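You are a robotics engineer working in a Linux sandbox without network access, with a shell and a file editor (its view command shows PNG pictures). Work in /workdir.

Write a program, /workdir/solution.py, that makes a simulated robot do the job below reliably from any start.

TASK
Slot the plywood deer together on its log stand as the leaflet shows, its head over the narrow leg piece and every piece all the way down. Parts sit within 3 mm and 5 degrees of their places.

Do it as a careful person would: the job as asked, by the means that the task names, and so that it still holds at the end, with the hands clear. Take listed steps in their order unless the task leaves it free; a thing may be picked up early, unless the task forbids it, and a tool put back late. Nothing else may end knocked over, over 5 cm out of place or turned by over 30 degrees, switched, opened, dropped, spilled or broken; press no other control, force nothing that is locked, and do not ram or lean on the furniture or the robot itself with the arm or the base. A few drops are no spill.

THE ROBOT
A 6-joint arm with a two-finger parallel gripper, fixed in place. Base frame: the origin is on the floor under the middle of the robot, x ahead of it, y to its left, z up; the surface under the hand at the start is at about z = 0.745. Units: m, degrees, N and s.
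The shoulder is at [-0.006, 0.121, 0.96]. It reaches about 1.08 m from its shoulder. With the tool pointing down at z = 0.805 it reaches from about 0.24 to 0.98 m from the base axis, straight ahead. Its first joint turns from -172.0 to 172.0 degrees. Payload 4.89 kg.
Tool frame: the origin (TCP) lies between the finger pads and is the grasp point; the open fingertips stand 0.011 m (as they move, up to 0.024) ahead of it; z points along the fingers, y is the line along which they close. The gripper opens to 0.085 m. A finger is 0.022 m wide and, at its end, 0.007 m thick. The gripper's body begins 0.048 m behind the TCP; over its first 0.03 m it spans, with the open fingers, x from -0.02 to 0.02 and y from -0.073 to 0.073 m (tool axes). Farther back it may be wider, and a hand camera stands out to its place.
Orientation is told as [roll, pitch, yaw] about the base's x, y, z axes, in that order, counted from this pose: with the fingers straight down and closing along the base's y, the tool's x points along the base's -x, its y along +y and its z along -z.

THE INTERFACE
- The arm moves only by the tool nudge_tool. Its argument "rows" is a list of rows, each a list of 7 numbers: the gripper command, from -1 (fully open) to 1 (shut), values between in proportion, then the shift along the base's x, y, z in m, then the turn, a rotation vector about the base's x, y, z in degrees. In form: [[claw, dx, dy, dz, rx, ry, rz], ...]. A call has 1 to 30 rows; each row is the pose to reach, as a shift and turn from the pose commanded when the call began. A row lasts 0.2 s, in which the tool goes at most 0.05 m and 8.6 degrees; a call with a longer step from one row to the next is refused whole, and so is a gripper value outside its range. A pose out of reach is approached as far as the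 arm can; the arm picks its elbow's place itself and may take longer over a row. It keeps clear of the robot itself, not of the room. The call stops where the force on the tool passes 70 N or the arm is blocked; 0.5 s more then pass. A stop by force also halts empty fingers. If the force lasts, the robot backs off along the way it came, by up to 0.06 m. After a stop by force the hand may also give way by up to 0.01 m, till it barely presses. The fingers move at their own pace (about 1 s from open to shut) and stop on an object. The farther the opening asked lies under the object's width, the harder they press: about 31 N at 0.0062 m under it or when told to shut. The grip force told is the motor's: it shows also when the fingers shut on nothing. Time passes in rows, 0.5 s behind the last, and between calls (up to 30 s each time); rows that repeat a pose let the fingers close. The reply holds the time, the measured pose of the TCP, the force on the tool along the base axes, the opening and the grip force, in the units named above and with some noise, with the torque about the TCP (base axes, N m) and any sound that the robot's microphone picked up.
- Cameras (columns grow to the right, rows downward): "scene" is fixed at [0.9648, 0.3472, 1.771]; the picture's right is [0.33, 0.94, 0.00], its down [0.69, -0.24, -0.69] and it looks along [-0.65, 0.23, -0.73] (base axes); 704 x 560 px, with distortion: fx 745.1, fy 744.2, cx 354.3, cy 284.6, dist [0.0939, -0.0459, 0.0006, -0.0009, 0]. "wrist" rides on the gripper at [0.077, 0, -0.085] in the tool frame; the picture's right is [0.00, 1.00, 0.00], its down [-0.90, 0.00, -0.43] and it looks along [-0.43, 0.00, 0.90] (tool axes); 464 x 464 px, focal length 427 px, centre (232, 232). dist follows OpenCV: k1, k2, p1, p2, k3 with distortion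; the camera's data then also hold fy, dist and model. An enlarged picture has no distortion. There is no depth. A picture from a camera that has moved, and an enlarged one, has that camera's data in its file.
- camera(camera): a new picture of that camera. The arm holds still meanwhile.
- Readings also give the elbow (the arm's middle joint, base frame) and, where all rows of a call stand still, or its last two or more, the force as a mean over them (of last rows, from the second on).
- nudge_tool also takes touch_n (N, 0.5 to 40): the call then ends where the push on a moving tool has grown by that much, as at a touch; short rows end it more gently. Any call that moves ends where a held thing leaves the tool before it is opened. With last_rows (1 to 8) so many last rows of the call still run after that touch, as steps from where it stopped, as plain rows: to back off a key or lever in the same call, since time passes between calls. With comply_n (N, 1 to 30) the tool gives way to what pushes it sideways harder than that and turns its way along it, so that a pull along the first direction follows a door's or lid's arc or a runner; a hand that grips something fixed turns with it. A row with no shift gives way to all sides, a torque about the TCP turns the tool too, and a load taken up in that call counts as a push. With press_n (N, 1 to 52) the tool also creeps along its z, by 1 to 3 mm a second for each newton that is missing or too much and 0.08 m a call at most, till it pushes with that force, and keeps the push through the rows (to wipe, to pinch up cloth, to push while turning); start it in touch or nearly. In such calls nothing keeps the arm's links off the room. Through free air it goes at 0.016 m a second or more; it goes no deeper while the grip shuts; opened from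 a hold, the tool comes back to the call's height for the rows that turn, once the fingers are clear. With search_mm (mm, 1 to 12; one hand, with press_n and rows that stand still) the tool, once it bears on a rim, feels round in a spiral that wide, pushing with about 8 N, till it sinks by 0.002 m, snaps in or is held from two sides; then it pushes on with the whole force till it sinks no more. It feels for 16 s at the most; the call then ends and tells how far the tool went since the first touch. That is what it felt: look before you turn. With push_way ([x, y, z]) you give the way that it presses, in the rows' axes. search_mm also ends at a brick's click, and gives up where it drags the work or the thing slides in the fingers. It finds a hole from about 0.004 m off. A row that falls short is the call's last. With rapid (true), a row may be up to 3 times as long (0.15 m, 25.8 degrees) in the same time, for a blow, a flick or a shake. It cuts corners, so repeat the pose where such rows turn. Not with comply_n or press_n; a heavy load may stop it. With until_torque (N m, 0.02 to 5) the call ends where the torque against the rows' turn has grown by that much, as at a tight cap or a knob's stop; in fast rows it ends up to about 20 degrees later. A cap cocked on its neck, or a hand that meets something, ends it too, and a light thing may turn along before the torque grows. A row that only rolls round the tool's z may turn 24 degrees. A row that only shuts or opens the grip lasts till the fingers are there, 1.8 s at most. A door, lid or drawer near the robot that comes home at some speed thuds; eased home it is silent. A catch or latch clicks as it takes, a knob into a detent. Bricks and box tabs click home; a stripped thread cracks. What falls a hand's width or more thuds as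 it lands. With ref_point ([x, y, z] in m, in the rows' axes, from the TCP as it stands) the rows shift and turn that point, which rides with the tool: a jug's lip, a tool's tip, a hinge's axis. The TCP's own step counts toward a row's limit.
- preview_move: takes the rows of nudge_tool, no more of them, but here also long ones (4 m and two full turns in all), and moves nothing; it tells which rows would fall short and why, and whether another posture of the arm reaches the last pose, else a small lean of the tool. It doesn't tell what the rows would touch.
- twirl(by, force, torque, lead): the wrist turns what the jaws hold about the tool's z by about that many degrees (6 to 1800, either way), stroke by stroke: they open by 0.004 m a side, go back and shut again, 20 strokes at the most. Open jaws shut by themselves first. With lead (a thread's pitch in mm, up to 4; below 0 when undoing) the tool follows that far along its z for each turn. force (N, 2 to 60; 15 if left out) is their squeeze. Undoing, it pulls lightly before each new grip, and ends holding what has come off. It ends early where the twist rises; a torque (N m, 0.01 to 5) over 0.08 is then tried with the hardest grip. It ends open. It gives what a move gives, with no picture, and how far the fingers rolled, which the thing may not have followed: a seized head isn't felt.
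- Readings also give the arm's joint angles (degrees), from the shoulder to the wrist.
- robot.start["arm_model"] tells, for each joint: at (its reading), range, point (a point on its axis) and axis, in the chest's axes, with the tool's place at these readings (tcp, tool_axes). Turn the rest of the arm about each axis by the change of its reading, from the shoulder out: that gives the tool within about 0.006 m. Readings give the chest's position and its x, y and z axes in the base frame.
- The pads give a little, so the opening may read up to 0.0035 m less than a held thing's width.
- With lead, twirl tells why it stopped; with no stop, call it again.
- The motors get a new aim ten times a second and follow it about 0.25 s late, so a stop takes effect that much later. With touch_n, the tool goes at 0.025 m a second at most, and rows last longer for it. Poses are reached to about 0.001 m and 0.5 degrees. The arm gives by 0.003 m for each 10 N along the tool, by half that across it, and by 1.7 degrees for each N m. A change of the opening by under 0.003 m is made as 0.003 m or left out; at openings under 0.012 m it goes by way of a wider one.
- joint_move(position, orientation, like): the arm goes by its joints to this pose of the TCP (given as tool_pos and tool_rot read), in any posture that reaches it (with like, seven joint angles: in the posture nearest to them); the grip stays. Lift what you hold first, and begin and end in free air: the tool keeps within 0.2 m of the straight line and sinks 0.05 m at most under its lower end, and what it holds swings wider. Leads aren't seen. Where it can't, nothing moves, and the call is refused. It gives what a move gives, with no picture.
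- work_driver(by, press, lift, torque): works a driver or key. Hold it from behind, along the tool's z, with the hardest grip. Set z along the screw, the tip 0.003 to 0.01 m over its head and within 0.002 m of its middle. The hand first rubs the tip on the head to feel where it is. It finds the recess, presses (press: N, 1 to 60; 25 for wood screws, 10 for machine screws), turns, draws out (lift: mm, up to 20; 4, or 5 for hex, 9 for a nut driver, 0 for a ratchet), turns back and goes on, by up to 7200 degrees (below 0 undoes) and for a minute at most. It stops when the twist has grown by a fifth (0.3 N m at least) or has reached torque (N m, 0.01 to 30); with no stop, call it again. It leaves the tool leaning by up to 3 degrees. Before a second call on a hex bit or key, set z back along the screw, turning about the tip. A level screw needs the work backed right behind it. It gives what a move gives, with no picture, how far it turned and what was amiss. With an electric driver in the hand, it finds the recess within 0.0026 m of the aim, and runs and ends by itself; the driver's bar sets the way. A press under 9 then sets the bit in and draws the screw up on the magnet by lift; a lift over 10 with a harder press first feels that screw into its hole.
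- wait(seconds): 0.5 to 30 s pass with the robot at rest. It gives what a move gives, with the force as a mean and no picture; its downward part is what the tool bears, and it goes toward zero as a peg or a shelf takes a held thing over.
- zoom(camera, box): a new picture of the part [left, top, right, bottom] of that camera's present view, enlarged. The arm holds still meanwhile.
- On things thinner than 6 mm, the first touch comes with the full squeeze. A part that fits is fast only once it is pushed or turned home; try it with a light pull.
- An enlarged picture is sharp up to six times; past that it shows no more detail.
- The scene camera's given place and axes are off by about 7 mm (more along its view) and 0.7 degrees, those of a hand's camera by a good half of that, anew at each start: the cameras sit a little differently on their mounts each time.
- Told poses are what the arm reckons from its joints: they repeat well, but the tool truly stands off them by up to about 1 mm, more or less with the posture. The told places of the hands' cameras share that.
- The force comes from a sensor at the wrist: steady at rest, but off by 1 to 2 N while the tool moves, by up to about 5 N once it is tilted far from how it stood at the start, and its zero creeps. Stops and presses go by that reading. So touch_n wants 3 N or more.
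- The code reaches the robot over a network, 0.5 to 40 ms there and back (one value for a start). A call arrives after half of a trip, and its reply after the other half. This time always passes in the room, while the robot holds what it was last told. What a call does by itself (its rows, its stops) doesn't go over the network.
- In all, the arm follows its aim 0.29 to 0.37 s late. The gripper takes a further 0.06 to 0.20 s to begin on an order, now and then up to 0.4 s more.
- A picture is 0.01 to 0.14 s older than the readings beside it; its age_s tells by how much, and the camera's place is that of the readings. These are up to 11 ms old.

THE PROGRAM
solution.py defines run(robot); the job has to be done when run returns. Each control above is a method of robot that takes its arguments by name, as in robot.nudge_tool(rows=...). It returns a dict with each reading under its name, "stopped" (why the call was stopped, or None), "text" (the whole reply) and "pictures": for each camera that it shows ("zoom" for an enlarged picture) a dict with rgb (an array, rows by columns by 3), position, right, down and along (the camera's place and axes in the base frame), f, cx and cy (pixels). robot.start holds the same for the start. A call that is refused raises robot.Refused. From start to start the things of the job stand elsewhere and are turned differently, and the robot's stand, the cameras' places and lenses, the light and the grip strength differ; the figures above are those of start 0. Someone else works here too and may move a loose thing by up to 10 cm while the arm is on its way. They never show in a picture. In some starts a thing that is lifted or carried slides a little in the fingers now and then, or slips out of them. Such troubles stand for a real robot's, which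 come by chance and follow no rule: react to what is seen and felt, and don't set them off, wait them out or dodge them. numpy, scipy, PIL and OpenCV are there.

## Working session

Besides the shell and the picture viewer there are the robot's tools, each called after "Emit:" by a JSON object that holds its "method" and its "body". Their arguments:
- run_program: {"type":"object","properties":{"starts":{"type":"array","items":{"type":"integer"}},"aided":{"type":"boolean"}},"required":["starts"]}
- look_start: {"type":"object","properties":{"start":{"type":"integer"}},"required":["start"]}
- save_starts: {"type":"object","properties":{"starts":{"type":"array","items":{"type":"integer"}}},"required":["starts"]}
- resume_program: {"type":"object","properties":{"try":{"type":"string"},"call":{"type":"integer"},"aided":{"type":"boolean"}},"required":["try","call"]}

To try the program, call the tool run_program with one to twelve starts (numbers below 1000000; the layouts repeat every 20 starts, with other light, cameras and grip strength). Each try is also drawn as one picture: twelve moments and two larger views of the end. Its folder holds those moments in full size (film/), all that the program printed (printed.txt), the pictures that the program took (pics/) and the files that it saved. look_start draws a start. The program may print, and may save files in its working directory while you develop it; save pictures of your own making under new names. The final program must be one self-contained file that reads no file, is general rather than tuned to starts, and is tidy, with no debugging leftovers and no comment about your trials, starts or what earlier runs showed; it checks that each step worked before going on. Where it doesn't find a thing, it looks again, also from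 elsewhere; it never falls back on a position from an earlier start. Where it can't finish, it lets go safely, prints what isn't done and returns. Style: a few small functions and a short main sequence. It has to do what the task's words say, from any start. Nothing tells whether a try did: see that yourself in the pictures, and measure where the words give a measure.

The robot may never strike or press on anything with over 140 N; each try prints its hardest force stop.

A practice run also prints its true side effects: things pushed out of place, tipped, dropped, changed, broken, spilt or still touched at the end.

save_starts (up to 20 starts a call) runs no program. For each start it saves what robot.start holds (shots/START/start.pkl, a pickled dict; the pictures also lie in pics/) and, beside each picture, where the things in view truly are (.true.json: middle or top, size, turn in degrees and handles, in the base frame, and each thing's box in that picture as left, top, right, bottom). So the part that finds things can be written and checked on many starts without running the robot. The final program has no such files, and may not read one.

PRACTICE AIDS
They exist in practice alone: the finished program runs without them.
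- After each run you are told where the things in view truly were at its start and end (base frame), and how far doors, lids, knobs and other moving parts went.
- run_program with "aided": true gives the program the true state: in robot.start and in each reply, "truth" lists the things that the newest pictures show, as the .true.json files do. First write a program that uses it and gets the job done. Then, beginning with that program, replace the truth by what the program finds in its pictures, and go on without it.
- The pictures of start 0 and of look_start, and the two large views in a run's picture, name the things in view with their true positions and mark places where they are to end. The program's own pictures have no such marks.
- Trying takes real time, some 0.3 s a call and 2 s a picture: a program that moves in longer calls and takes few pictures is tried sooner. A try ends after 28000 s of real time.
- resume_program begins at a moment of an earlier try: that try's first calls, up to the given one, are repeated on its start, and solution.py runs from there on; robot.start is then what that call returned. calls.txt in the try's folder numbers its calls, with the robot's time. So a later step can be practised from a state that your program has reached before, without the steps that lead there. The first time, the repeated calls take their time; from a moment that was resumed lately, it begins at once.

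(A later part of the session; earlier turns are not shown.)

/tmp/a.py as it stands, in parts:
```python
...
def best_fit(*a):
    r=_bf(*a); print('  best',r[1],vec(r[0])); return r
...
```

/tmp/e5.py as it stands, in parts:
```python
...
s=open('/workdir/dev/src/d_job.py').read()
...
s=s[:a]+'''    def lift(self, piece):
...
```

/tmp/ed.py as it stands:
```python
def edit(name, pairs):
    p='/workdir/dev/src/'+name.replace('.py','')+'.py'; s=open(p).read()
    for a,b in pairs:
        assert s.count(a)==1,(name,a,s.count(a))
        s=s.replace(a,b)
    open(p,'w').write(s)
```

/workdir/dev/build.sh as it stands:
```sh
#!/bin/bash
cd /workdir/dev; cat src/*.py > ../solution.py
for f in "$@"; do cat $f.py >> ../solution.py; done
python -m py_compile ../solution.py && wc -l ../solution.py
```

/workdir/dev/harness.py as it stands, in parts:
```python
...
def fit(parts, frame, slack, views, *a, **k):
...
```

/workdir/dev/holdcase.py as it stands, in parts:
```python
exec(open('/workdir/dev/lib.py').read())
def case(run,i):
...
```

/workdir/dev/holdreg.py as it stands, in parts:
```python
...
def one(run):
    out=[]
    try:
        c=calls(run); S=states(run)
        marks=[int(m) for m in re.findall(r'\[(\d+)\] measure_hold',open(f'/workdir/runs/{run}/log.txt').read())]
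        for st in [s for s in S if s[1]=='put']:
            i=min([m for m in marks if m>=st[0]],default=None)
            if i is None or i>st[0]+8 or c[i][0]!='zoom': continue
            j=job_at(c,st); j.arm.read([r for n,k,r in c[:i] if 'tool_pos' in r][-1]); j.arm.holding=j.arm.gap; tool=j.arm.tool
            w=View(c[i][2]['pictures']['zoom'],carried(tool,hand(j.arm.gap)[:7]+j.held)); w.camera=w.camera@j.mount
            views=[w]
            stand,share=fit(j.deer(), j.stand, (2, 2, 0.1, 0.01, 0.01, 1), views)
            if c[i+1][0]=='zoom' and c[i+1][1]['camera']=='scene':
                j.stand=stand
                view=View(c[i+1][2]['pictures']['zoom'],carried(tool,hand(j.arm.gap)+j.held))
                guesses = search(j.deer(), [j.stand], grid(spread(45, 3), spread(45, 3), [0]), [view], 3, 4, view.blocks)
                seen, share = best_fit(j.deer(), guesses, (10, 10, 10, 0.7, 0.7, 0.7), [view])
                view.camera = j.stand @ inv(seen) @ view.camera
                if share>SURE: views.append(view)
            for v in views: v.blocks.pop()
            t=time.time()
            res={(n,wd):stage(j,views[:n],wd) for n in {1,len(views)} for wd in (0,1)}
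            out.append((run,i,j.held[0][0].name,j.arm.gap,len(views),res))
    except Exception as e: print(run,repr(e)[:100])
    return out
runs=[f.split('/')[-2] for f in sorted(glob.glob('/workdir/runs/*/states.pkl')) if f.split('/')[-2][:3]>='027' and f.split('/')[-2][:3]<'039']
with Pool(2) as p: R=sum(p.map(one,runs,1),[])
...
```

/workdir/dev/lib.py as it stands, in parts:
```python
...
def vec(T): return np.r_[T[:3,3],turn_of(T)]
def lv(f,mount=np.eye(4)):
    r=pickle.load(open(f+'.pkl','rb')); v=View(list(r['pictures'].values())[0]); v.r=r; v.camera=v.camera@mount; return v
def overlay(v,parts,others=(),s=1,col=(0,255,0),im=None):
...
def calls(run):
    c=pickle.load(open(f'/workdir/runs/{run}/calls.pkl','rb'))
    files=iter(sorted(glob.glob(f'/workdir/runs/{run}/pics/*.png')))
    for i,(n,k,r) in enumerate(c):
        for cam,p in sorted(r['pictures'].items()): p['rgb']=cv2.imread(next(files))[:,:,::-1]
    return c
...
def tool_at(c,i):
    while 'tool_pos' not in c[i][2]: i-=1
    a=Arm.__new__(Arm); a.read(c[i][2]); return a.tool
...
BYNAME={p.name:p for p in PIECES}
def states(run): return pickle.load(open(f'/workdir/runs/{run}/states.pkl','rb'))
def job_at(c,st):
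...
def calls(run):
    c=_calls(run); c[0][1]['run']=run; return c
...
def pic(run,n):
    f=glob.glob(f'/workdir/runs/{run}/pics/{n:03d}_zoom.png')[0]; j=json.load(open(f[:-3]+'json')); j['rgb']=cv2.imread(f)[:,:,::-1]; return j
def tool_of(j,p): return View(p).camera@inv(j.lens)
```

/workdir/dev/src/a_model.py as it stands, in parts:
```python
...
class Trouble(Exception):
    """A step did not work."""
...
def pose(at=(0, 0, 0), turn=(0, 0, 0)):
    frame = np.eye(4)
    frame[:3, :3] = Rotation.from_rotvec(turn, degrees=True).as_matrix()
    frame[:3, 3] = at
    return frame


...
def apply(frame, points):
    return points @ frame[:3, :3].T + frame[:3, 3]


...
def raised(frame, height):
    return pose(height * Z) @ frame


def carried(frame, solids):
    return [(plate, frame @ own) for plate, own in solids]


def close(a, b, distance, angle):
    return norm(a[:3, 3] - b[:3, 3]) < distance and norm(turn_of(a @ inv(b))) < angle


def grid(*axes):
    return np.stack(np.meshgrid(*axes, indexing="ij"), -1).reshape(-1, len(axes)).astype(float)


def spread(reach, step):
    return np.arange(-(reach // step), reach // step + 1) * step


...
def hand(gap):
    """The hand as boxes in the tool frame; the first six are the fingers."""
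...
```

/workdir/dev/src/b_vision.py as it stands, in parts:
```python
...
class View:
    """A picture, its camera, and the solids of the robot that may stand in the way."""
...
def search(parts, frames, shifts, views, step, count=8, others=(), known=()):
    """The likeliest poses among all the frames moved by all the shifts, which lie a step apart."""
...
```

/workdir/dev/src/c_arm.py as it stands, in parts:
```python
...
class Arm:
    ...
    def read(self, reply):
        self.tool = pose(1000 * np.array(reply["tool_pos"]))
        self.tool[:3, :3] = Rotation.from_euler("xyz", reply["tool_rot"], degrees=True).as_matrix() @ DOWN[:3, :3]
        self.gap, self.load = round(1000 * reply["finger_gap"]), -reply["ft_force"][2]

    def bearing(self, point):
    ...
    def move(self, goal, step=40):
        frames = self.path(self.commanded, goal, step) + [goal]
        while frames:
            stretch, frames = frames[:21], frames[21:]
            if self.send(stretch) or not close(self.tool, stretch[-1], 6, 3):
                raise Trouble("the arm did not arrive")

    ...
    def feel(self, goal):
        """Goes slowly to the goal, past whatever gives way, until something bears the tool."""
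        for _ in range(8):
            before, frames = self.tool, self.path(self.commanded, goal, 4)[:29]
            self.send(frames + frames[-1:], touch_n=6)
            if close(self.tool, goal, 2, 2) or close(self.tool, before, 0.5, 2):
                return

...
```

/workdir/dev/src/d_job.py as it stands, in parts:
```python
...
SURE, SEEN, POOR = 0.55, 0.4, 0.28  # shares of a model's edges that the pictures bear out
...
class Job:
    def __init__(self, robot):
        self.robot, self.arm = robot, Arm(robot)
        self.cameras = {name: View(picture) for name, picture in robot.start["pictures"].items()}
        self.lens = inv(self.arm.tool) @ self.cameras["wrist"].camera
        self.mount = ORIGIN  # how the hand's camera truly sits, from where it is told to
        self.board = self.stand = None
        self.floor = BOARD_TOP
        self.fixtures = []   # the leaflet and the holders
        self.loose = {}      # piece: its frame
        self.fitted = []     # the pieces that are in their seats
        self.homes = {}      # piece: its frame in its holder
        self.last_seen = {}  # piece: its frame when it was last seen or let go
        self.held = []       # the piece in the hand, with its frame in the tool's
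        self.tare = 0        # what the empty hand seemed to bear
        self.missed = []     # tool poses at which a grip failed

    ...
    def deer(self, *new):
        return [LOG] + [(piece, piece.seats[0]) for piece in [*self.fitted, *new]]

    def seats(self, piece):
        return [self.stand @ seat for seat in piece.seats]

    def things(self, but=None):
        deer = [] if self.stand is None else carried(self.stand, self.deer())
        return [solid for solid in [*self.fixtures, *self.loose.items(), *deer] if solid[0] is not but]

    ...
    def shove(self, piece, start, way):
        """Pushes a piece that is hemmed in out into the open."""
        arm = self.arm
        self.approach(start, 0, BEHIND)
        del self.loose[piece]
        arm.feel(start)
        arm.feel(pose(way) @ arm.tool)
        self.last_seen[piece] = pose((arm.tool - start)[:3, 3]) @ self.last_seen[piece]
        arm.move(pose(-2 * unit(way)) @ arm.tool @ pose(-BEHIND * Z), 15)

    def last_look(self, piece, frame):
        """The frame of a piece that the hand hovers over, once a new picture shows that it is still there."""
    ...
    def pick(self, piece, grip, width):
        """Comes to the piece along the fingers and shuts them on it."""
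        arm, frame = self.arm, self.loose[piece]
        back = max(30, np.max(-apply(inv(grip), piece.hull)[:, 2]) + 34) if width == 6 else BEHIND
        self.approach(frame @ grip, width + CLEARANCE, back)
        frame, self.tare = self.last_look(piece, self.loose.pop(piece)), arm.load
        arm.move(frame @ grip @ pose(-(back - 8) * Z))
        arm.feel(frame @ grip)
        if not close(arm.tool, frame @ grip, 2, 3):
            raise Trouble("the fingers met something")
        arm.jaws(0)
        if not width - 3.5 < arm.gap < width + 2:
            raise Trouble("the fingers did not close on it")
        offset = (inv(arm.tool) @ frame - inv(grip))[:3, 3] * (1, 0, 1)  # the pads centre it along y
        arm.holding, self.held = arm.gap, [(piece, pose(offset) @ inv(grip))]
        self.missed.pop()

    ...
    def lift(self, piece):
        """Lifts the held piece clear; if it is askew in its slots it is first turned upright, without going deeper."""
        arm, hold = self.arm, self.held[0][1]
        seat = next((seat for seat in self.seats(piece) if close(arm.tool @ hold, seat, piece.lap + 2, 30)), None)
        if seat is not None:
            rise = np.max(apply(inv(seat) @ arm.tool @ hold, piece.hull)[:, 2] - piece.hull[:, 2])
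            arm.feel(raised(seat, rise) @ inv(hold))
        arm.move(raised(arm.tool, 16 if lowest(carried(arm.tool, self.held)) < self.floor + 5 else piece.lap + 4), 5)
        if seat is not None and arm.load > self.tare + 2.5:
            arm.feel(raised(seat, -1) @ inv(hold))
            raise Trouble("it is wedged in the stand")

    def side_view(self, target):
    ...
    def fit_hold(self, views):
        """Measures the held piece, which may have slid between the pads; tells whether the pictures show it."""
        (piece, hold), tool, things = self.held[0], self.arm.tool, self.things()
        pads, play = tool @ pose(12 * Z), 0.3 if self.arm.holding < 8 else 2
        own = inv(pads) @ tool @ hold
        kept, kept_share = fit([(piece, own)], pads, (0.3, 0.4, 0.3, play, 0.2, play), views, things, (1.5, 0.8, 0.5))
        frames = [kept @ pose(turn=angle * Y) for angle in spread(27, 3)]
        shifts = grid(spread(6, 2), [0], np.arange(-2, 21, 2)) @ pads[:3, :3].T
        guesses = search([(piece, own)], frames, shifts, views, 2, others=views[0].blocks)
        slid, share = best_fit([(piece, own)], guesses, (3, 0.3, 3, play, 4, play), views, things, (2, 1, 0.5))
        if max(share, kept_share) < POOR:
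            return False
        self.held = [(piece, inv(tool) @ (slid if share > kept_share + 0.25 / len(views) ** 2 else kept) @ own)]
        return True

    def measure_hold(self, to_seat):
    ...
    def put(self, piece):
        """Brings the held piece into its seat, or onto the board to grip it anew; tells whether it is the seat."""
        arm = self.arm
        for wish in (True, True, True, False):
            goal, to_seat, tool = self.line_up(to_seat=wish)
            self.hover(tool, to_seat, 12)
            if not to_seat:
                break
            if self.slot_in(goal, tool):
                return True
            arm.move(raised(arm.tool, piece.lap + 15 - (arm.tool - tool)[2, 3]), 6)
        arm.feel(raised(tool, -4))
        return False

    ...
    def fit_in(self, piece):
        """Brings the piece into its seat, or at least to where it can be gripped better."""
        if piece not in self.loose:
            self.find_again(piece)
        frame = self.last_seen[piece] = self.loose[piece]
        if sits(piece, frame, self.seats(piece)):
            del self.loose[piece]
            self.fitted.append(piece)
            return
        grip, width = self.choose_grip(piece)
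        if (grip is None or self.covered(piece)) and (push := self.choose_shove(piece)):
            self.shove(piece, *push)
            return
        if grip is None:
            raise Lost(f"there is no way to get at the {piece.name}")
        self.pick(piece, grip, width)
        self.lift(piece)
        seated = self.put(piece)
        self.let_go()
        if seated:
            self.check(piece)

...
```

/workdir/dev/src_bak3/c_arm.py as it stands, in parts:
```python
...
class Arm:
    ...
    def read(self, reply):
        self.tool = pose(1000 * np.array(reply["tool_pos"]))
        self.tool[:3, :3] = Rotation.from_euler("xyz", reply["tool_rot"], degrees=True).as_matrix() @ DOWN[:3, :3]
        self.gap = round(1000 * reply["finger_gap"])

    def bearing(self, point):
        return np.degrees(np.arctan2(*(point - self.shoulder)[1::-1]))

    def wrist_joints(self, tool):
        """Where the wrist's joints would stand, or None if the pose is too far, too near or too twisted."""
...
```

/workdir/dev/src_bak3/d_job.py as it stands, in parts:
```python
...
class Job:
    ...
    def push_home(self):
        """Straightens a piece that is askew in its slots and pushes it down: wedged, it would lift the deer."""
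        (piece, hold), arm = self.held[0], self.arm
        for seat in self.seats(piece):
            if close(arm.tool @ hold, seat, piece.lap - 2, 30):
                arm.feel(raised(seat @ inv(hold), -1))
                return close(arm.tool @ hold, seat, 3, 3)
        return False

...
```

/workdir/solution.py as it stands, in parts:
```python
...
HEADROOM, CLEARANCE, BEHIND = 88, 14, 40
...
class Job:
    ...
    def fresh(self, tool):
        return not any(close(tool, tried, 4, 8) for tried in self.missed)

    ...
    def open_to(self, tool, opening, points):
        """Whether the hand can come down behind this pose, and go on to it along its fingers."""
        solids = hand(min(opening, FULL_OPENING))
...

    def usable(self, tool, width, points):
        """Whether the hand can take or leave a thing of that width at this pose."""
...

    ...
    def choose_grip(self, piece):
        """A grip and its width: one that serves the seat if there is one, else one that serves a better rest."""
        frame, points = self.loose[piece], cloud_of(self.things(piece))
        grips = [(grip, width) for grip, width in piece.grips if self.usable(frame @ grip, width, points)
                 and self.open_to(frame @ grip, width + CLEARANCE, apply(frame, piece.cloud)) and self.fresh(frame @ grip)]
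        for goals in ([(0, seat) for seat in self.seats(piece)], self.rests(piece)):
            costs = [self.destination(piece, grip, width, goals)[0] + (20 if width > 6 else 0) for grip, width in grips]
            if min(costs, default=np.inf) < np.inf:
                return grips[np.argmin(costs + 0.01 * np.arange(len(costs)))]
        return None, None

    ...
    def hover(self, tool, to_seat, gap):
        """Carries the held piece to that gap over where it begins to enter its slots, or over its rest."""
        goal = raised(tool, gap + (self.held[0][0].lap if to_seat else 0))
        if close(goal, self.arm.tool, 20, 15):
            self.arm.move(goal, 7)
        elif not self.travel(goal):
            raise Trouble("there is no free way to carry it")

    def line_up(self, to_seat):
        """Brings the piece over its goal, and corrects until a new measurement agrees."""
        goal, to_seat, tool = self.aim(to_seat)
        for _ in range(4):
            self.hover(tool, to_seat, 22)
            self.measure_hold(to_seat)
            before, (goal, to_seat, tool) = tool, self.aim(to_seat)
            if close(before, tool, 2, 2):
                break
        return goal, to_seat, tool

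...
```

View /tmp/m.png

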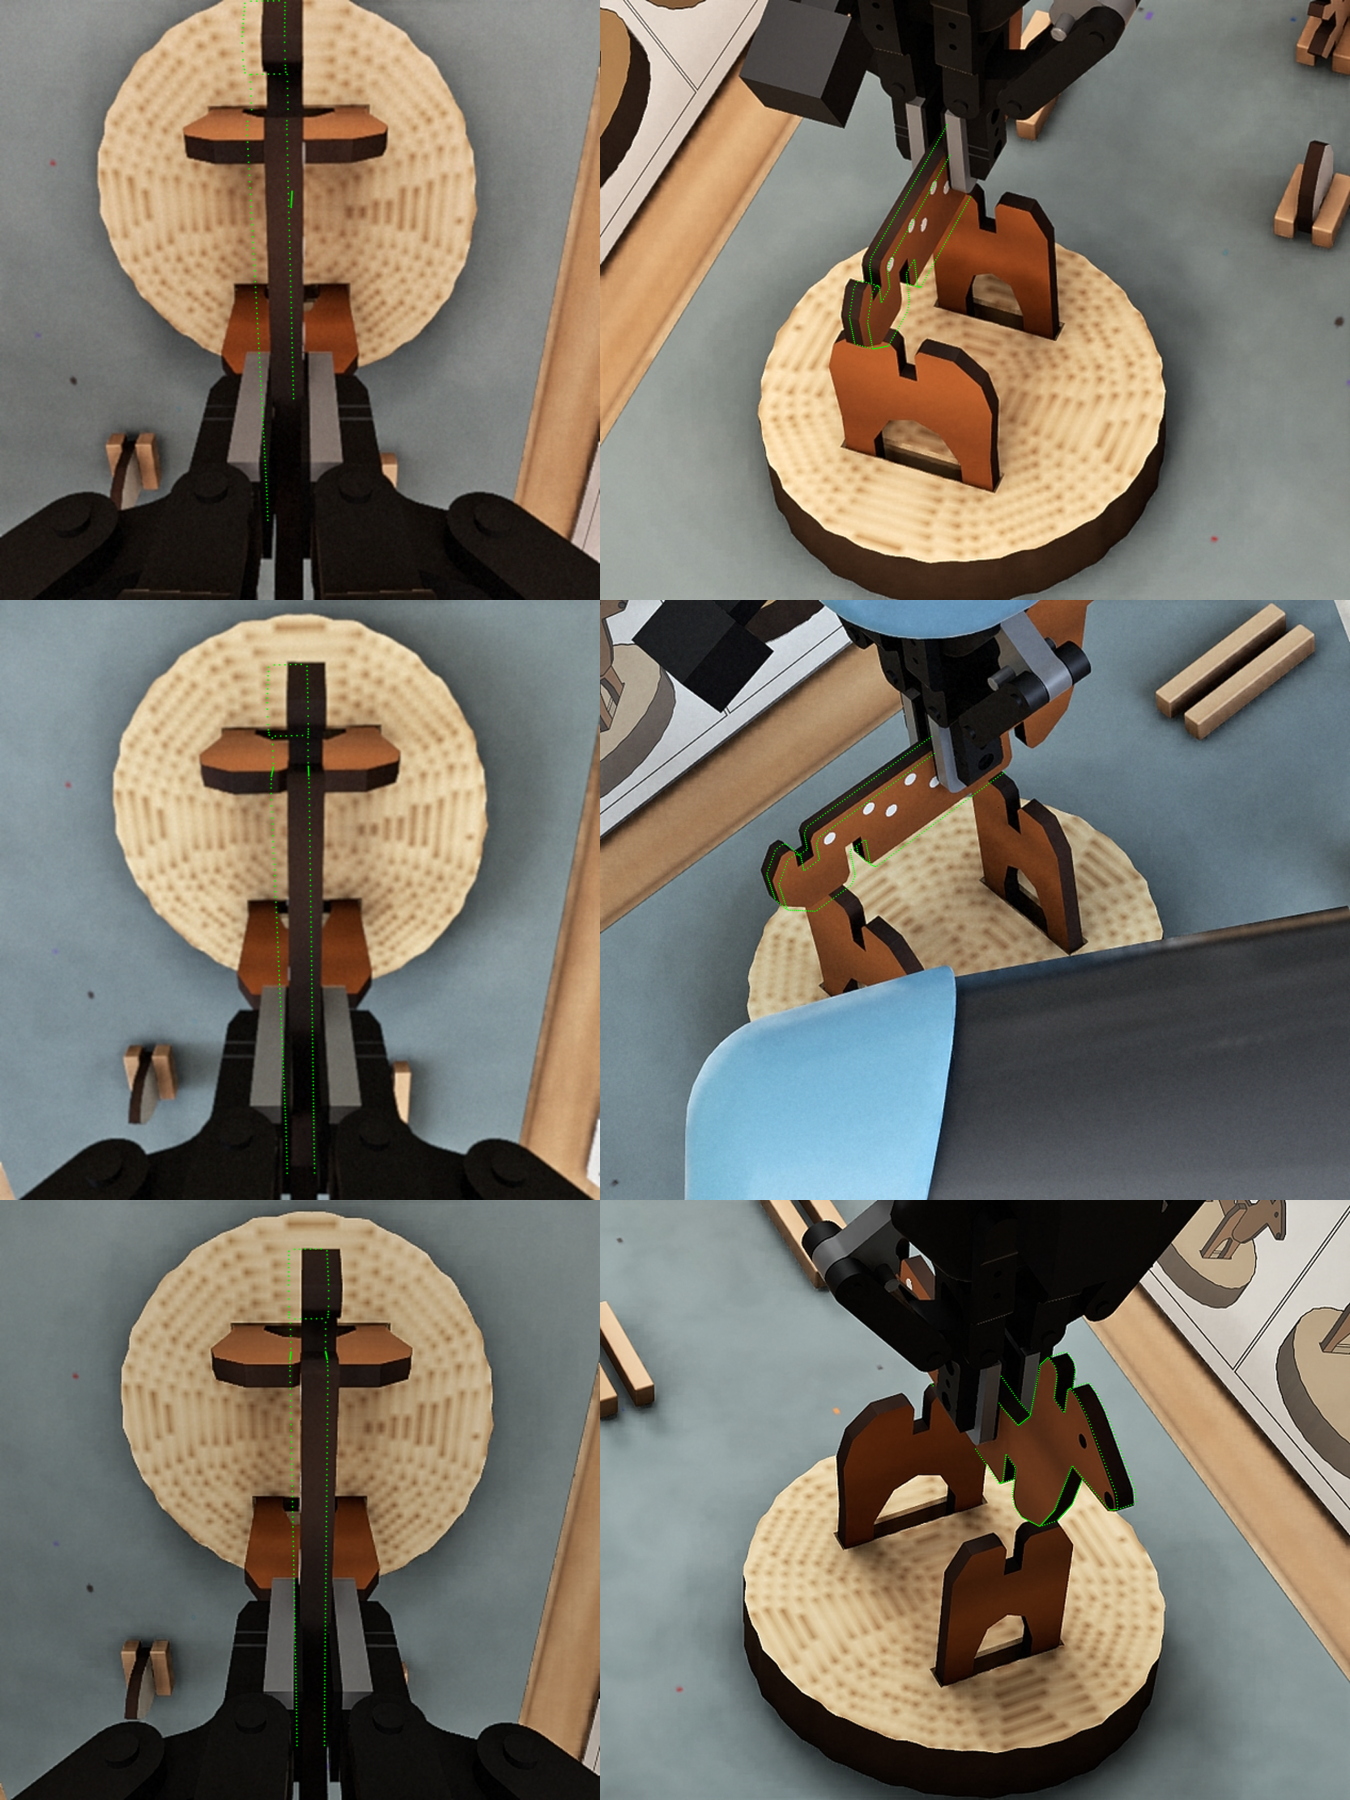

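```bash
cd /workdir; cat > dev/holdset.py <<'E'
exec(open('/workdir/dev/lib.py').read())
import re,os
from multiprocessing import Pool
def pack(v): return dict(rgb=v.rgb.astype(np.uint8),f=v.f,cx=v.centre[0]+.5,cy=v.centre[1]+.5,position=v.camera[:3,3]/1000,right=v.camera[:3,0],down=v.camera[:3,1],along=v.camera[:3,2])
def build(j,tool,pw,ps,tag):
    w=View(pw,carried(tool,hand(j.arm.gap)[:7]+j.held)); w.camera=w.camera@j.mount
    views=[w]
    stand,share=fit(j.deer(), j.stand, (2, 2, 0.1, 0.01, 0.01, 1), views)
    if ps is not None:
        j.stand=stand
        view=View(ps,carried(tool,hand(j.arm.gap)+j.held))
        guesses = search(j.deer(), [j.stand], grid(spread(45, 3), spread(45, 3), [0]), [view], 3, 4, view.blocks)
        seen, share = best_fit(j.deer(), guesses, (10, 10, 10, 0.7, 0.7, 0.7), [view])
        view.camera = j.stand @ inv(seen) @ view.camera
        if share>SURE: views.append(view)
    pickle.dump(dict(tag=tag,tool=tool,gap=j.arm.gap,piece=j.held[0][0].name,hold=j.held[0][1],stand=j.stand,fitted=[p.name for p in j.fitted],loose={p.name:f for p,f in j.loose.items()},pics=[pack(v) for v in views]),open(f'/tmp/holds/{tag}.pkl','wb'))
def one(run):
    try:
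        c=calls(run); S=states(run)
        marks=[int(m) for m in re.findall(r'\[(\d+)\] measure_hold',open(f'/workdir/runs/{run}/log.txt').read())]
        for st in [s for s in S if s[1]=='put']:
            i=min([m for m in marks if m>=st[0]],default=None)
            if i is None or i>st[0]+8 or c[i][0]!='zoom': continue
            j=job_at(c,st); j.arm.read([r for n,k,r in c[:i] if 'tool_pos' in r][-1])
            side=c[i+1][0]=='zoom' and c[i+1][1]['camera']=='scene'
            build(j,j.arm.tool,c[i][2]['pictures']['zoom'],c[i+1][2]['pictures']['zoom'] if side else None,f'{run}_{i}')
    except Exception as e: print(run,repr(e)[:100])
os.makedirs('/tmp/holds',exist_ok=True)
c=calls('038_start310'); st=[s for s in states('038_start310') if s[1]=='put'][1]
j=job_at(c,st); j.arm.gap=6; p=pic('037_start310',104); build(j,tool_of(j,p),p,pic('037_start310',105),'037_start310_104')
runs=[f.split('/')[-2] for f in sorted(glob.glob('/workdir/runs/*/states.pkl')) if '027'<=f.split('/')[-2][:3]<'039' and f.split('/')[-2] not in ('031_start81','031_start86','031_start87','031_start91')]
with Pool(2) as p: p.map(one,runs,1)
E
OMP_NUM_THREADS=1 OPENBLAS_NUM_THREADS=1 timeout 560 python dev/holdset.py; ls /tmp/holds | wc -l
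cat > dev/holdlib.py <<'E'
exec(open('/workdir/dev/lib.py').read())
from multiprocessing import Pool
from types import SimpleNamespace as NS
def load(f):
    d=pickle.load(open(f,'rb')); j=Job.__new__(Job); j.arm=NS(tool=d['tool'],gap=d['gap'],holding=d['gap'])
    j.stand,j.fitted,j.loose,j.fixtures=d['stand'],[BYNAME[n] for n in d['fitted']],{BYNAME[n]:f for n,f in d['loose'].items()},[]
    j.held=[(BYNAME[d['piece']],d['hold'])]
    views=[View(p,carried(d['tool'],hand(d['gap'])[:n])) for p,n in zip(d['pics'],(7,99))]
    return j,views,d['tag']
FILES=sorted(glob.glob('/tmp/holds/*.pkl'))
E
cat > /tmp/d.py <<'E'
exec(open('/workdir/dev/holdlib.py').read())
def one(f):
    j,views,tag=load(f); (piece,hold),tool,things=j.held[0],j.arm.tool,j.things()
    pads, play = tool @ pose(12 * Z), 0.3 if j.arm.holding < 8 else 2
    own = inv(pads) @ tool @ hold; r=[]
    for vs in (views,views[:1]):
        r.append([fit([(piece, own)], pads, (0.3, 0.4, 0.3, play, 0.2, play), vs, things, (1.5, 0.8, 0.5)),
          fit([(piece, own)], pads, (0.3, 0.8, 0.3, play, 0.2, max(play,0.8)), vs, things, (3,1.5, 0.8, 0.5)),
          best_fit([(piece, own)], [pads@pose(y*Y) for y in (0,-1.5,1.5)], (0.3, 0.4, 0.3, play, 0.2, play), vs, things, (1.5, 0.8, 0.5)),
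          best_fit([(piece, own)], [pads@pose(y*Y) for y in (0,-1.5,1.5)], (0.3, 0.4, 0.3, play, 0.2, max(play,0.6)), vs, things, (1.5, 0.8, 0.5))])
    return tag,piece.name,j.arm.gap,len(views),[[(s,vec(inv(pads)@fr)) for fr,s in x] for x in r]
with Pool(2) as p: R=p.map(one,FILES)
for m in (0,1):
    S=np.array([[s for s,_ in r[4][m]] for r in R]); print(np.percentile(S,[2,5,10,25,50],axis=0).T)
for r in R:
    S=np.array([[s for s,_ in x] for x in r[4]])
    if np.ptp(S,axis=1).max()>0.1: print(r[0],r[1][:5],r[2],r[3],S[0],S[1],r[4][1][1][1][[1,3,5]],r[4][1][3][1][[1,3,5]])
E
OMP_NUM_THREADS=1 OPENBLAS_NUM_THREADS=1 python /tmp/d.py
```

```text
182
[[0.11 0.14 0.27 0.62 0.71]
 [0.2  0.37 0.56 0.66 0.72]
 [0.14 0.26 0.52 0.65 0.72]
 [0.14 0.27 0.52 0.65 0.73]]
[[0.12 0.39 0.47 0.57 0.66]
 [0.45 0.49 0.55 0.6  0.67]
 [0.45 0.47 0.55 0.6  0.68]
 [0.45 0.49 0.56 0.61 0.7 ]]
027_start62_177 tail 6 2 [0.44 0.44 0.44 0.46] [0.64 0.7  0.8  0.8 ] [ 0.84  0.04 -0.36] [ 0.98  0.22 -0.54]
027_start62_86 narro 6 2 [0.73 0.73 0.78 0.78] [0.61 0.64 0.74 0.74] [1.12 0.22 0.43] [ 1.44  0.36 -0.19]
027_start63_125 antle 6 2 [0.65 0.65 0.66 0.75] [0.61 0.8  0.61 0.76] [-0.52  0.41  1.69] [-0.19  0.39  0.99]
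027_start64_57 narro 6 2 [0.13 0.68 0.13 0.13] [0.74 0.69 0.74 0.77] [-0.72  0.25 -0.33] [-0.47  0.45 -0.73]
027_start68_99 body 6 2 [0.77 0.77 0.77 0.77] [0.14 0.68 0.67 0.68] [-0.94 -0.04 -0.76] [-0.98  0.01 -0.71]
027_start75_100 body 6 2 [0.8  0.8  0.81 0.79] [0.64 0.67 0.79 0.79] [ 0.46 -0.3  -0.07] [ 0.92 -0.25 -0.52]
027_start75_121 antle 6 2 [0.58 0.58 0.59 0.58] [0.49 0.48 0.59 0.58] [ 0.45 -0.07  0.06] [ 0.86  0.04 -0.83]
027_start75_143 tail 6 2 [0.74 0.75 0.86 0.78] [0.61 0.62 0.65 0.76] [ 0.28 -0.22 -0.05] [ 0.63  0.17 -0.77]
027_start75_79 wide  6 2 [0.74 0.74 0.74 0.73] [0.53 0.59 0.61 0.65] [ 0.29  0.08 -0.29] [ 0.66 -0.03 -0.98]
027_start76_55 narro 6 2 [0.42 0.59 0.42 0.44] [0.7 0.7 0.7 0.7] [ 0.31 -0.22  0.13] [ 0.24 -0.26  0.26]
031_start77_153 tail 6 1 [0.65 0.64 0.67 0.76] [0.65 0.64 0.67 0.76] [-0.47 -0.07  0.28] [-0.65 -0.24  0.8 ]
031_start89_129 antle 6 2 [0.24 0.26 0.66 0.65] [0.14 0.6  0.56 0.61] [-0.95 -0.22 -1.11] [-0.93 -0.24 -1.08]
031_start89_156 tail 6 2 [0.78 0.79 0.79 0.79] [0.18 0.55 0.55 0.55] [-1.32 -0.25  0.18] [-1.38 -0.3   0.27]
031_start90_100 body 6 2 [0.83 0.83 0.83 0.83] [0.07 0.77 0.76 0.77] [-1.05 -0.2  -0.78] [-0.96 -0.17 -0.87]
031_start90_144 tail 6 2 [0.14 0.64 0.26 0.27] [0.56 0.56 0.56 0.56] [-0.32  0.   -0.39] [-0.31  0.04 -0.33]
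032_start81_125 antle 6 2 [0.54 0.54 0.58 0.58] [0.5  0.49 0.5  0.7 ] [-1.28  0.1   1.29] [-1.77  0.52  2.06]
032_start87_56 narro 6 2 [0.06 0.63 0.06 0.06] [0.57 0.57 0.57 0.57] [ 0.1  -0.06 -0.26] [ 0.05 -0.06 -0.12]
032_start91_104 body 6 2 [0.18 0.71 0.72 0.72] [0.04 0.58 0.69 0.69] [1.26 0.07 1.19] [ 1.82 -0.03  0.64]
032_start91_56 narro 6 1 [0.57 0.65 0.72 0.72] [0.57 0.65 0.72 0.72] [1.15 0.16 0.44] [ 1.47  0.32 -0.18]
032_start92_141 tail 6 2 [0.73 0.72 0.76 0.79] [0.64 0.63 0.68 0.79] [ 0.69  0.03 -0.12] [ 0.93  0.21 -0.6 ]
032_start92_55 narro 6 2 [0.08 0.78 0.8  0.79] [0.73 0.58 0.75 0.76] [ 0.85  0.29 -0.12] [ 1.04  0.33 -0.58]
032_start93_121 antle 6 2 [0.62 0.62 0.62 0.64] [0.46 0.5  0.52 0.58] [-0.58 -0.02  0.81] [-0.8  -0.04  1.27]
032_start94_112 body 6 2 [0.09 0.76 0.76 0.76] [0.06 0.67 0.65 0.65] [1.51 0.07 0.92] [1.64 0.03 0.79]
032_start94_177 tail 6 2 [0.15 0.82 0.85 0.84] [0.56 0.6  0.58 0.57] [ 0.99  0.05 -0.2 ] [ 1.08  0.05 -0.11]
032_start94_87 wide  6 2 [0.15 0.85 0.26 0.27] [0.73 0.75 0.73 0.75] [ 0.92 -0.12  0.48] [ 0.74 -0.06  0.79]
032_start95_143 tail 6 2 [0.69 0.69 0.69 0.69] [0.56 0.56 0.67 0.67] [-0.75 -0.19 -0.05] [-1.01 -0.47  0.47]
032_start95_55 narro 6 2 [0.7 0.7 0.7 0.7] [0.55 0.65 0.68 0.68] [-0.92 -0.45 -0.25] [-1.2  -0.53  0.36]
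035_start100_232 wide  55 1 [0.53 0.81 0.53 0.53] [0.53 0.81 0.53 0.53] [-0.36 -0.51  0.3 ] [-0.42 -0.67  0.31]
035_start50_130 wide  54 1 [0.39 0.83 0.45 0.45] [0.39 0.83 0.45 0.45] [ 0.27  0.14 -0.09] [ 0.43  0.91 -0.13]
035_start50_327 tail 6 2 [0.14 0.13 0.14 0.14] [0.44 0.5  0.57 0.58] [ 0.71 -0.09 -0.22] [ 0.96  0.21 -0.57]
035_start97_195 wide  58 1 [0.47 0.66 0.47 0.47] [0.47 0.66 0.47 0.47] [ 0.14 -0.03 -0.03] [ 0.11 -0.13  0.07]
035_start98_88 narro 6 2 [0.14 0.74 0.72 0.72] [0.71 0.71 0.71 0.72] [-0.37  0.12 -0.12] [-0.31  0.14 -0.26]
035_start99_55 narro 6 2 [0.07 0.36 0.17 0.34] [0.67 0.69 0.71 0.7 ] [0.57 0.32 0.24] [ 0.9   0.34 -0.55]
038_start311_107 body 6 2 [0.18 0.76 0.77 0.76] [0.09 0.64 0.75 0.74] [1.02 0.13 0.75] [ 1.27 -0.04  0.53]
038_start311_151 tail 6 2 [0.77 0.77 0.8  0.79] [0.7  0.7  0.74 0.82] [ 0.27 -0.04  0.02] [ 0.53  0.21 -0.66]
038_start312_149 tail 6 2 [0.68 0.69 0.77 0.78] [0.45 0.45 0.45 0.6 ] [ 0.23  0.   -0.56] [ 0.62  0.37 -1.03]
```

```bash
cd /workdir; cat > /tmp/e.py <<'E'
import pickle,glob,re,numpy as np
D=[];P=[]
for f in sorted(glob.glob('/workdir/runs/*/states.pkl')):
    run=f.split('/')[-2]
    if run[:3]<'027': continue
    c=pickle.load(open(f.replace('states','calls'),'rb')); S=pickle.load(open(f,'rb'))
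    for a,b in zip(S,S[1:]):
        if a[1]=='pick' and b[1]=='put':
            z=[k for k in range(a[0],b[0]) if c[k][0]=='zoom']
            if not z: continue
            tare=-c[z[0]-1][2]['ft_force'][2]
            k=b[0]-1
            # the lift is the last call before put, or the first call in it
            for k in (b[0]-1,b[0]):
                if c[k][0]=='nudge_tool' and c[k][1]['rows'][-1][3]>0.01 and not c[k][1].get('touch_n'):
                    D.append((-c[k][2]['ft_force'][2]-tare,run,k)); break
    # hover 12 vs hover 22 (same posture)
    for k in range(1,len(c)-2):
        if c[k][0]=='zoom' and c[k][1]['camera']=='scene' and c[k+1][0]=='nudge_tool' and c[k-2][0]=='nudge_tool' and not c[k+1][1].get('touch_n') and not c[k-2][1].get('touch_n'):
            P.append(c[k+1][2]['ft_force'][2]-c[k-2][2]['ft_force'][2])
d=np.array([x[0] for x in D]); print(len(d),np.percentile(d,[0,1,5,50,95,99,100]).round(2)); print(sorted(D)[-6:])
print(len(P),np.percentile(P,[0,1,5,50,95,99,100]).round(2))
E
python /tmp/e.py
```

```text
Traceback (most recent call last):
  File "/tmp/e.py", line 15, in <module>
    if c[k][0]=='nudge_tool' and c[k][1]['rows'][-1][3]>0.01 and not c[k][1].get('touch_n'):
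       ~^^^
IndexError: list index out of range
```

```bash
cd /workdir; sed -i 's/for k in (b\[0\]-1,b\[0\]):/for k in (b[0]-1,min(b[0],len(c)-1)):/' /tmp/e.py; python /tmp/e.py
```

```text
254 [-0.8  -0.3  -0.1   0.75  1.4   1.89  4.2 ]
[(1.6, '035_start54', 103), (1.7000000000000002, '031_start89', 104), (1.8, '035_start98', 286), (2.0, '031_start86', 52), (2.2, '032_start86', 117), (4.2, '039_start310', 26)]
359 [-10.2   -9.74  -8.31   0.1    1.     1.3    4.3 ]
```

```bash
cd /workdir; cat > /tmp/f.py <<'E'
exec(open('/tmp/ed.py').read())
edit('c_arm',[('''        self.gap, self.load = round(1000 * reply["finger_gap"]), -reply["ft_force"][2]
''','''        self.gap = round(1000 * reply["finger_gap"])

    def weigh(self):
        """What the tool seems to bear at rest, in N."""
        return -self.robot.wait(seconds=0.6)["ft_force"][2]
''')])
edit('d_job',[
('''        self.tare = 0        # what the empty hand seemed to bear
''','''        self.tare = 0        # what the hand seemed to bear when it was last free
'''),
('''        frame, self.tare = self.last_look(piece, self.loose.pop(piece)), arm.load
''','''        self.tare = arm.weigh()
        frame = self.last_look(piece, self.loose.pop(piece))
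'''),
('''        seat = next((seat for seat in self.seats(piece) if close(arm.tool @ hold, seat, piece.lap + 2, 30)), None)
        if seat is not None:
            rise = np.max(apply(inv(seat) @ arm.tool @ hold, piece.hull)[:, 2] - piece.hull[:, 2])
            arm.feel(raised(seat, rise) @ inv(hold))
''','''        for seat in self.seats(piece):
            if close(arm.tool @ hold, seat, piece.lap + 2, 30):
                rise = np.max(apply(inv(seat) @ arm.tool @ hold, piece.hull)[:, 2] - piece.hull[:, 2])
                arm.feel(raised(seat, rise) @ inv(hold))
'''),
('''        if seat is not None and arm.load > self.tare + 2.5:
            arm.feel(raised(seat, -1) @ inv(hold))
            raise Trouble("it is wedged in the stand")
''','''        if arm.weigh() > self.tare + 1.8:
            raise Trouble("it is wedged in something")
'''),
('''        arm = self.arm
        arm.feel(raised(tool, -1))
        if (arm.tool''','''        arm = self.arm
        self.tare = arm.weigh()
        arm.feel(raised(tool, -1))
        if (arm.tool'''),
('''        arm = self.arm
        for wish in (True''','''        for wish in (True'''),
('''            arm.move(raised(arm.tool, piece.lap + 15 - (arm.tool - tool)[2, 3]), 6)
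        arm.feel(raised(tool, -4))
''','''            self.lift(piece)
        self.arm.feel(raised(tool, -4))
'''),
('''        pads, play = tool @ pose(12 * Z), 0.3 if self.arm.holding < 8 else 2
        own = inv(pads) @ tool @ hold
        kept, kept_share = fit([(piece, own)], pads, (0.3, 0.4, 0.3, play, 0.2, play), views, things, (1.5, 0.8, 0.5))
        frames = [kept @ pose(turn=angle * Y) for angle in spread(27, 3)]
        shifts = grid(spread(6, 2), [0], np.arange(-2, 21, 2)) @ pads[:3, :3].T
        guesses = search([(piece, own)], frames, shifts, views, 2, others=views[0].blocks)
        slid, share = best_fit([(piece, own)], guesses, (3, 0.3, 3, play, 4, play), views, things, (2, 1, 0.5))
        if max(share, kept_share) < POOR:
            return False
        self.held = [(piece, inv(tool) @ (slid if share > kept_share + 0.25 / len(views) ** 2 else kept) @ own)]
        return True
''','''        pads, (roll, yaw) = tool @ pose(12 * Z), (0.3, 0.6) if self.arm.holding < 8 else (2, 2)
        parts, guesses = carried(inv(pads) @ tool, self.held), [pads @ pose(y * Y) for y in (0, -1.5, 1.5)]
        kept, kept_share = best_fit(parts, guesses, (0.3, 0.4, 0.3, roll, 0.2, yaw), views, things, (1.5, 0.8, 0.5))
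        # The hand's camera sees the piece edge-on, so alone it is trusted only with small slides.
        turn, aside, out, lead = (60, 20, 37, 0.06) if len(views) > 1 else (27, 6, 21, 0.25)
        frames = [kept @ pose(turn=angle * Y) for angle in spread(turn, 3)]
        shifts = grid(spread(aside, 2), [0], np.arange(-2, out, 2)) @ pads[:3, :3].T
        guesses = search(parts, frames, shifts, views, 2, others=views[0].blocks)
        slid, share = best_fit(parts, guesses, (3, 0.3, 3, roll, 4, yaw), views, things, (2, 1, 0.5))
        if max(share, kept_share) < POOR:
            return False
        self.held = carried(inv(tool) @ (slid if share > kept_share + lead else kept), parts)
        return True
'''),
('''        (piece, hold), tool, things = self.held[0], self.arm.tool, self.things()
''','''        tool, things = self.arm.tool, self.things()
'''),
])
E
python /tmp/f.py
cat > /tmp/g.py <<'E'
exec(open('/workdir/dev/holdlib.py').read())
_bf=best_fit; log=[]
def best_fit(*a):
    r=_bf(*a); log.append(r[1]); return r
def one(f):
    j,views,tag=load(f); held=j.held; r=[]
    for vs in (views,views[:1]):
        j.held=held; del log[:]; t=time.time(); ok=j.fit_hold(vs); pads=pose(12*Z)
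        r.append((ok,np.array(log),vec(inv(pads)@j.held[0][1]@inv(held[0][1])@pads),time.time()-t))
    return tag,held[0][0].name,j.arm.gap,len(views),r
with Pool(2) as p: R=p.map(one,FILES)
print('time',np.mean([r[4][0][3] for r in R]))
print(np.percentile([r[4][0][1].max() for r in R if r[3]==2],[0,2,5,10,25,50]))
for tag,name,gap,n,(a,b) in R:
    if not a[0] or not b[0] or a[1].max()<0.5 or np.abs(a[2]-b[2])[[0,2,4]].max()>1.5 or np.abs(a[2][[0,2,4]]).max()>1.5: print(tag,name[:5],gap,n,a[0],a[1],a[2][[0,2,4]].round(1),'|',b[0],b[1],b[2][[0,2,4]].round(1))
E
OMP_NUM_THREADS=1 OPENBLAS_NUM_THREADS=1 python /tmp/g.py
```

```text
time 0.8328189941552969
[0.55 0.58 0.6  0.64 0.69 0.74]
027_start62_177 tail 6 2 True [0.46 0.89] [-0.   2.6 -0.3] | True [0.8  0.85] [-0.2 -0.  -0. ]
027_start63_56 narro 6 2 True [0.73 0.87] [0.1 6.4 1.1] | True [0.88 0.81] [-0.2 -0.   0. ]
027_start64_57 narro 6 2 True [0.13 0.69] [-2.3  0.6  0.4] | True [0.77 0.72] [-0.2 -0.  -0. ]
027_start65_125 antle 6 2 True [0.13 0.58] [ 1.9  5.4 -1.8] | True [0.56 0.5 ] [-0.1 -0.   0. ]
027_start65_181 tail 24 2 True [0.24 0.67] [ 1.7  4.1 -2.5] | True [0.24 0.55] [ 3.   4.2 -5.8]
027_start65_56 narro 6 2 True [0.15 0.71] [ 0.9 10.9  3.6] | True [0.65 0.75] [-0. -0.  0.]
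027_start75_56 narro 6 2 True [0.55 0.56] [-0.7 -0.3 -0.2] | True [0.43 0.76] [7.2 0.2 1.4]
027_start76_55 narro 6 2 True [0.44 0.64] [-2.   4.2  0.6] | True [0.7 0.7] [-0.2 -0.  -0. ]
031_start68_55 narro 6 2 True [0.61 0.61] [1.7 0.  0.1] | True [0.61 0.63] [0.3 0.  0.1]
031_start90_144 tail 6 2 True [0.27 0.65] [ 1.6 -0.9  0.3] | True [0.56 0.7 ] [-0.1 -0.1  0. ]
031_start90_55 narro 6 2 True [0.69 0.75] [ 1.1  2.5 -0.1] | True [0.73 0.68] [ 0.2 -0.   0.1]
031_start90_79 wide  6 2 True [0.7  0.69] [ 1.3  0.7 -0. ] | True [0.46 0.77] [4.4 0.2 4.3]
032_start81_125 antle 6 2 True [0.58 0.53] [ 1.7 -0.3 -0.3] | True [0.7  0.78] [0.1 0.1 0. ]
032_start81_56 narro 6 2 True [0.77 0.77] [ 1.4 -0.4 -0.4] | True [0.87 0.82] [-0.3 -0.  -0. ]
032_start86_142 antle 6 2 True [0.25 0.68] [0.5 3.8 1.8] | True [0.64 0.67] [ 0.1  0.1 -0. ]
032_start86_168 tail 6 2 True [0.37 0.55] [ 0.9  2.1 -0.2] | True [0.39 0.47] [-0. -0. -0.]
032_start87_105 body 6 2 True [0.74 0.76] [ 1.7  0.  -0.2] | True [0.65 0.68] [ 0.   0.1 -0. ]
032_start87_130 antle 6 2 True [0.65 0.63] [ 1.7  0.3 -0.9] | True [0.57 0.55] [ 0.3  0.2 -0. ]
032_start87_56 narro 6 2 True [0.06 0.81] [-2.6 12.   0.6] | True [0.57 0.72] [-0.3 -0.  -0. ]
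032_start87_81 wide  6 2 True [0.58 0.81] [-0.1 10.1  0.5] | True [0.81 0.69] [-0.4 -0.  -0. ]
032_start92_55 narro 6 2 True [0.79 0.68] [-1.6  0.3 -0.5] | True [0.76 0.72] [ 0. -0.  0.]
032_start93_77 wide  6 2 True [0.57 0.58] [-0.5 -1.  -0.1] | True [0.44 0.69] [5.3 2.1 2.1]
032_start94_87 wide  6 2 True [0.27 0.85] [-1.9  0.2 -0.3] | True [0.75 0.7 ] [-0.5 -0.  -0.1]
032_start95_121 antle 6 2 True [0.63 0.63] [1.8 0.2 0. ] | True [0.53 0.57] [ 0.2  0.1 -0. ]
035_start100_232 wide  55 1 True [0.53 0.9 ] [ 1.7 -0.6 -2.2] | True [0.53 0.9 ] [ 1.7 -0.6 -2.2]
035_start50_130 wide  54 1 True [0.45 0.83] [ 2.2 -0.5  0.1] | True [0.45 0.83] [ 2.2 -0.5  0.1]
035_start50_327 tail 6 2 True [0.14 0.61] [ 0.2  9.7 -0. ] | True [0.58 0.7 ] [-0.1 -0.  -0. ]
035_start50_56 narro 6 2 True [0.65 0.74] [-0.   5.6  0.4] | True [0.66 0.77] [-0.1 -0.  -0. ]
035_start54_349 tail 6 2 True [0.61 0.79] [-0.1  2.2 -0.9] | True [0.58 0.59] [0.1 0.  0. ]
035_start97_195 wide  58 1 True [0.47 0.91] [ 3.8 -3.9 -0.2] | True [0.47 0.91] [ 3.8 -3.9 -0.2]
035_start97_270 tail 6 2 True [0.38 0.87] [0.4 2.7 0. ] | True [0.7  0.77] [0. 0. 0.]
035_start98_88 narro 6 2 True [0.72 0.74] [-1.8  0.2  0.1] | True [0.72 0.71] [-0.2 -0.  -0. ]
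035_start99_55 narro 6 2 True [0.34 0.58] [-2.6  1.3  1. ] | True [0.7  0.67] [-0.2 -0.  -0. ]
037_start310_104 wide  6 2 True [0.13 0.77] [-18.2  30.   28.7] | True [0.65 0.64] [-0.1 -0.  -0. ]
038_start311_59 narro 6 2 True [0.54 0.78] [-0.1 11.1  1.9] | True [0.73 0.72] [ 0.2 -0.   0.1]
038_start312_124 antle 6 2 True [0.27 0.69] [-0.2  3.7 -0.6] | True [0.67 0.58] [ 0.2  0.2 -0. ]
038_start312_55 narro 6 2 True [0.51 0.61] [-1.   2.9 -0.1] | True [0.72 0.69] [-0.3 -0.  -0.1]
```

```bash
cd /workdir; cat > /tmp/f.py <<'E'
exec(open('/tmp/ed.py').read())
edit('d_job',[
('self.hover(tool, to_seat, 22)','self.hover(tool, to_seat, 28)'),
('if close(goal, self.arm.tool, 20, 15):','if close(goal, self.arm.tool, 22, 15):'),
('''        grips = [(grip, width) for grip, width in piece.grips if self.usable(frame @ grip, width, points)
                 and self.open_to(frame @ grip, width + CLEARANCE, apply(frame, piece.cloud)) and self.fresh(frame @ grip)]
''','''        grips = [(grip, width) for grip, width in piece.grips
                 if self.fresh(frame @ grip) and self.usable(frame @ grip, width, points)
                 and self.open_to(frame @ grip, width + CLEARANCE, apply(frame, piece.cloud))]
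'''),
])
E
python /tmp/f.py
dev/build.sh; awk 'length>120{print FILENAME": "FNR}' solution.py; python -m pyflakes solution.py 2>&1 | head; python - <<'E'
import re
s=open('/workdir/solution.py').read()
names=set(re.findall(r'def (\w+)',s))|set(re.findall(r'\b([A-Z][A-Z_]+)\b',s))
print([n for n in names if len(re.findall(r'\b'+n+r'\b',s))<2])
E
dev/build.sh harness drops
```

```text
1212 ../solution.py
python3.13: No module named pyflakes
['MORPH_ELLIPSE', 'INTER_CUBIC', 'run', 'INTER_LINEAR', 'BORDER_CONSTANT']
1289 ../solution.py
```

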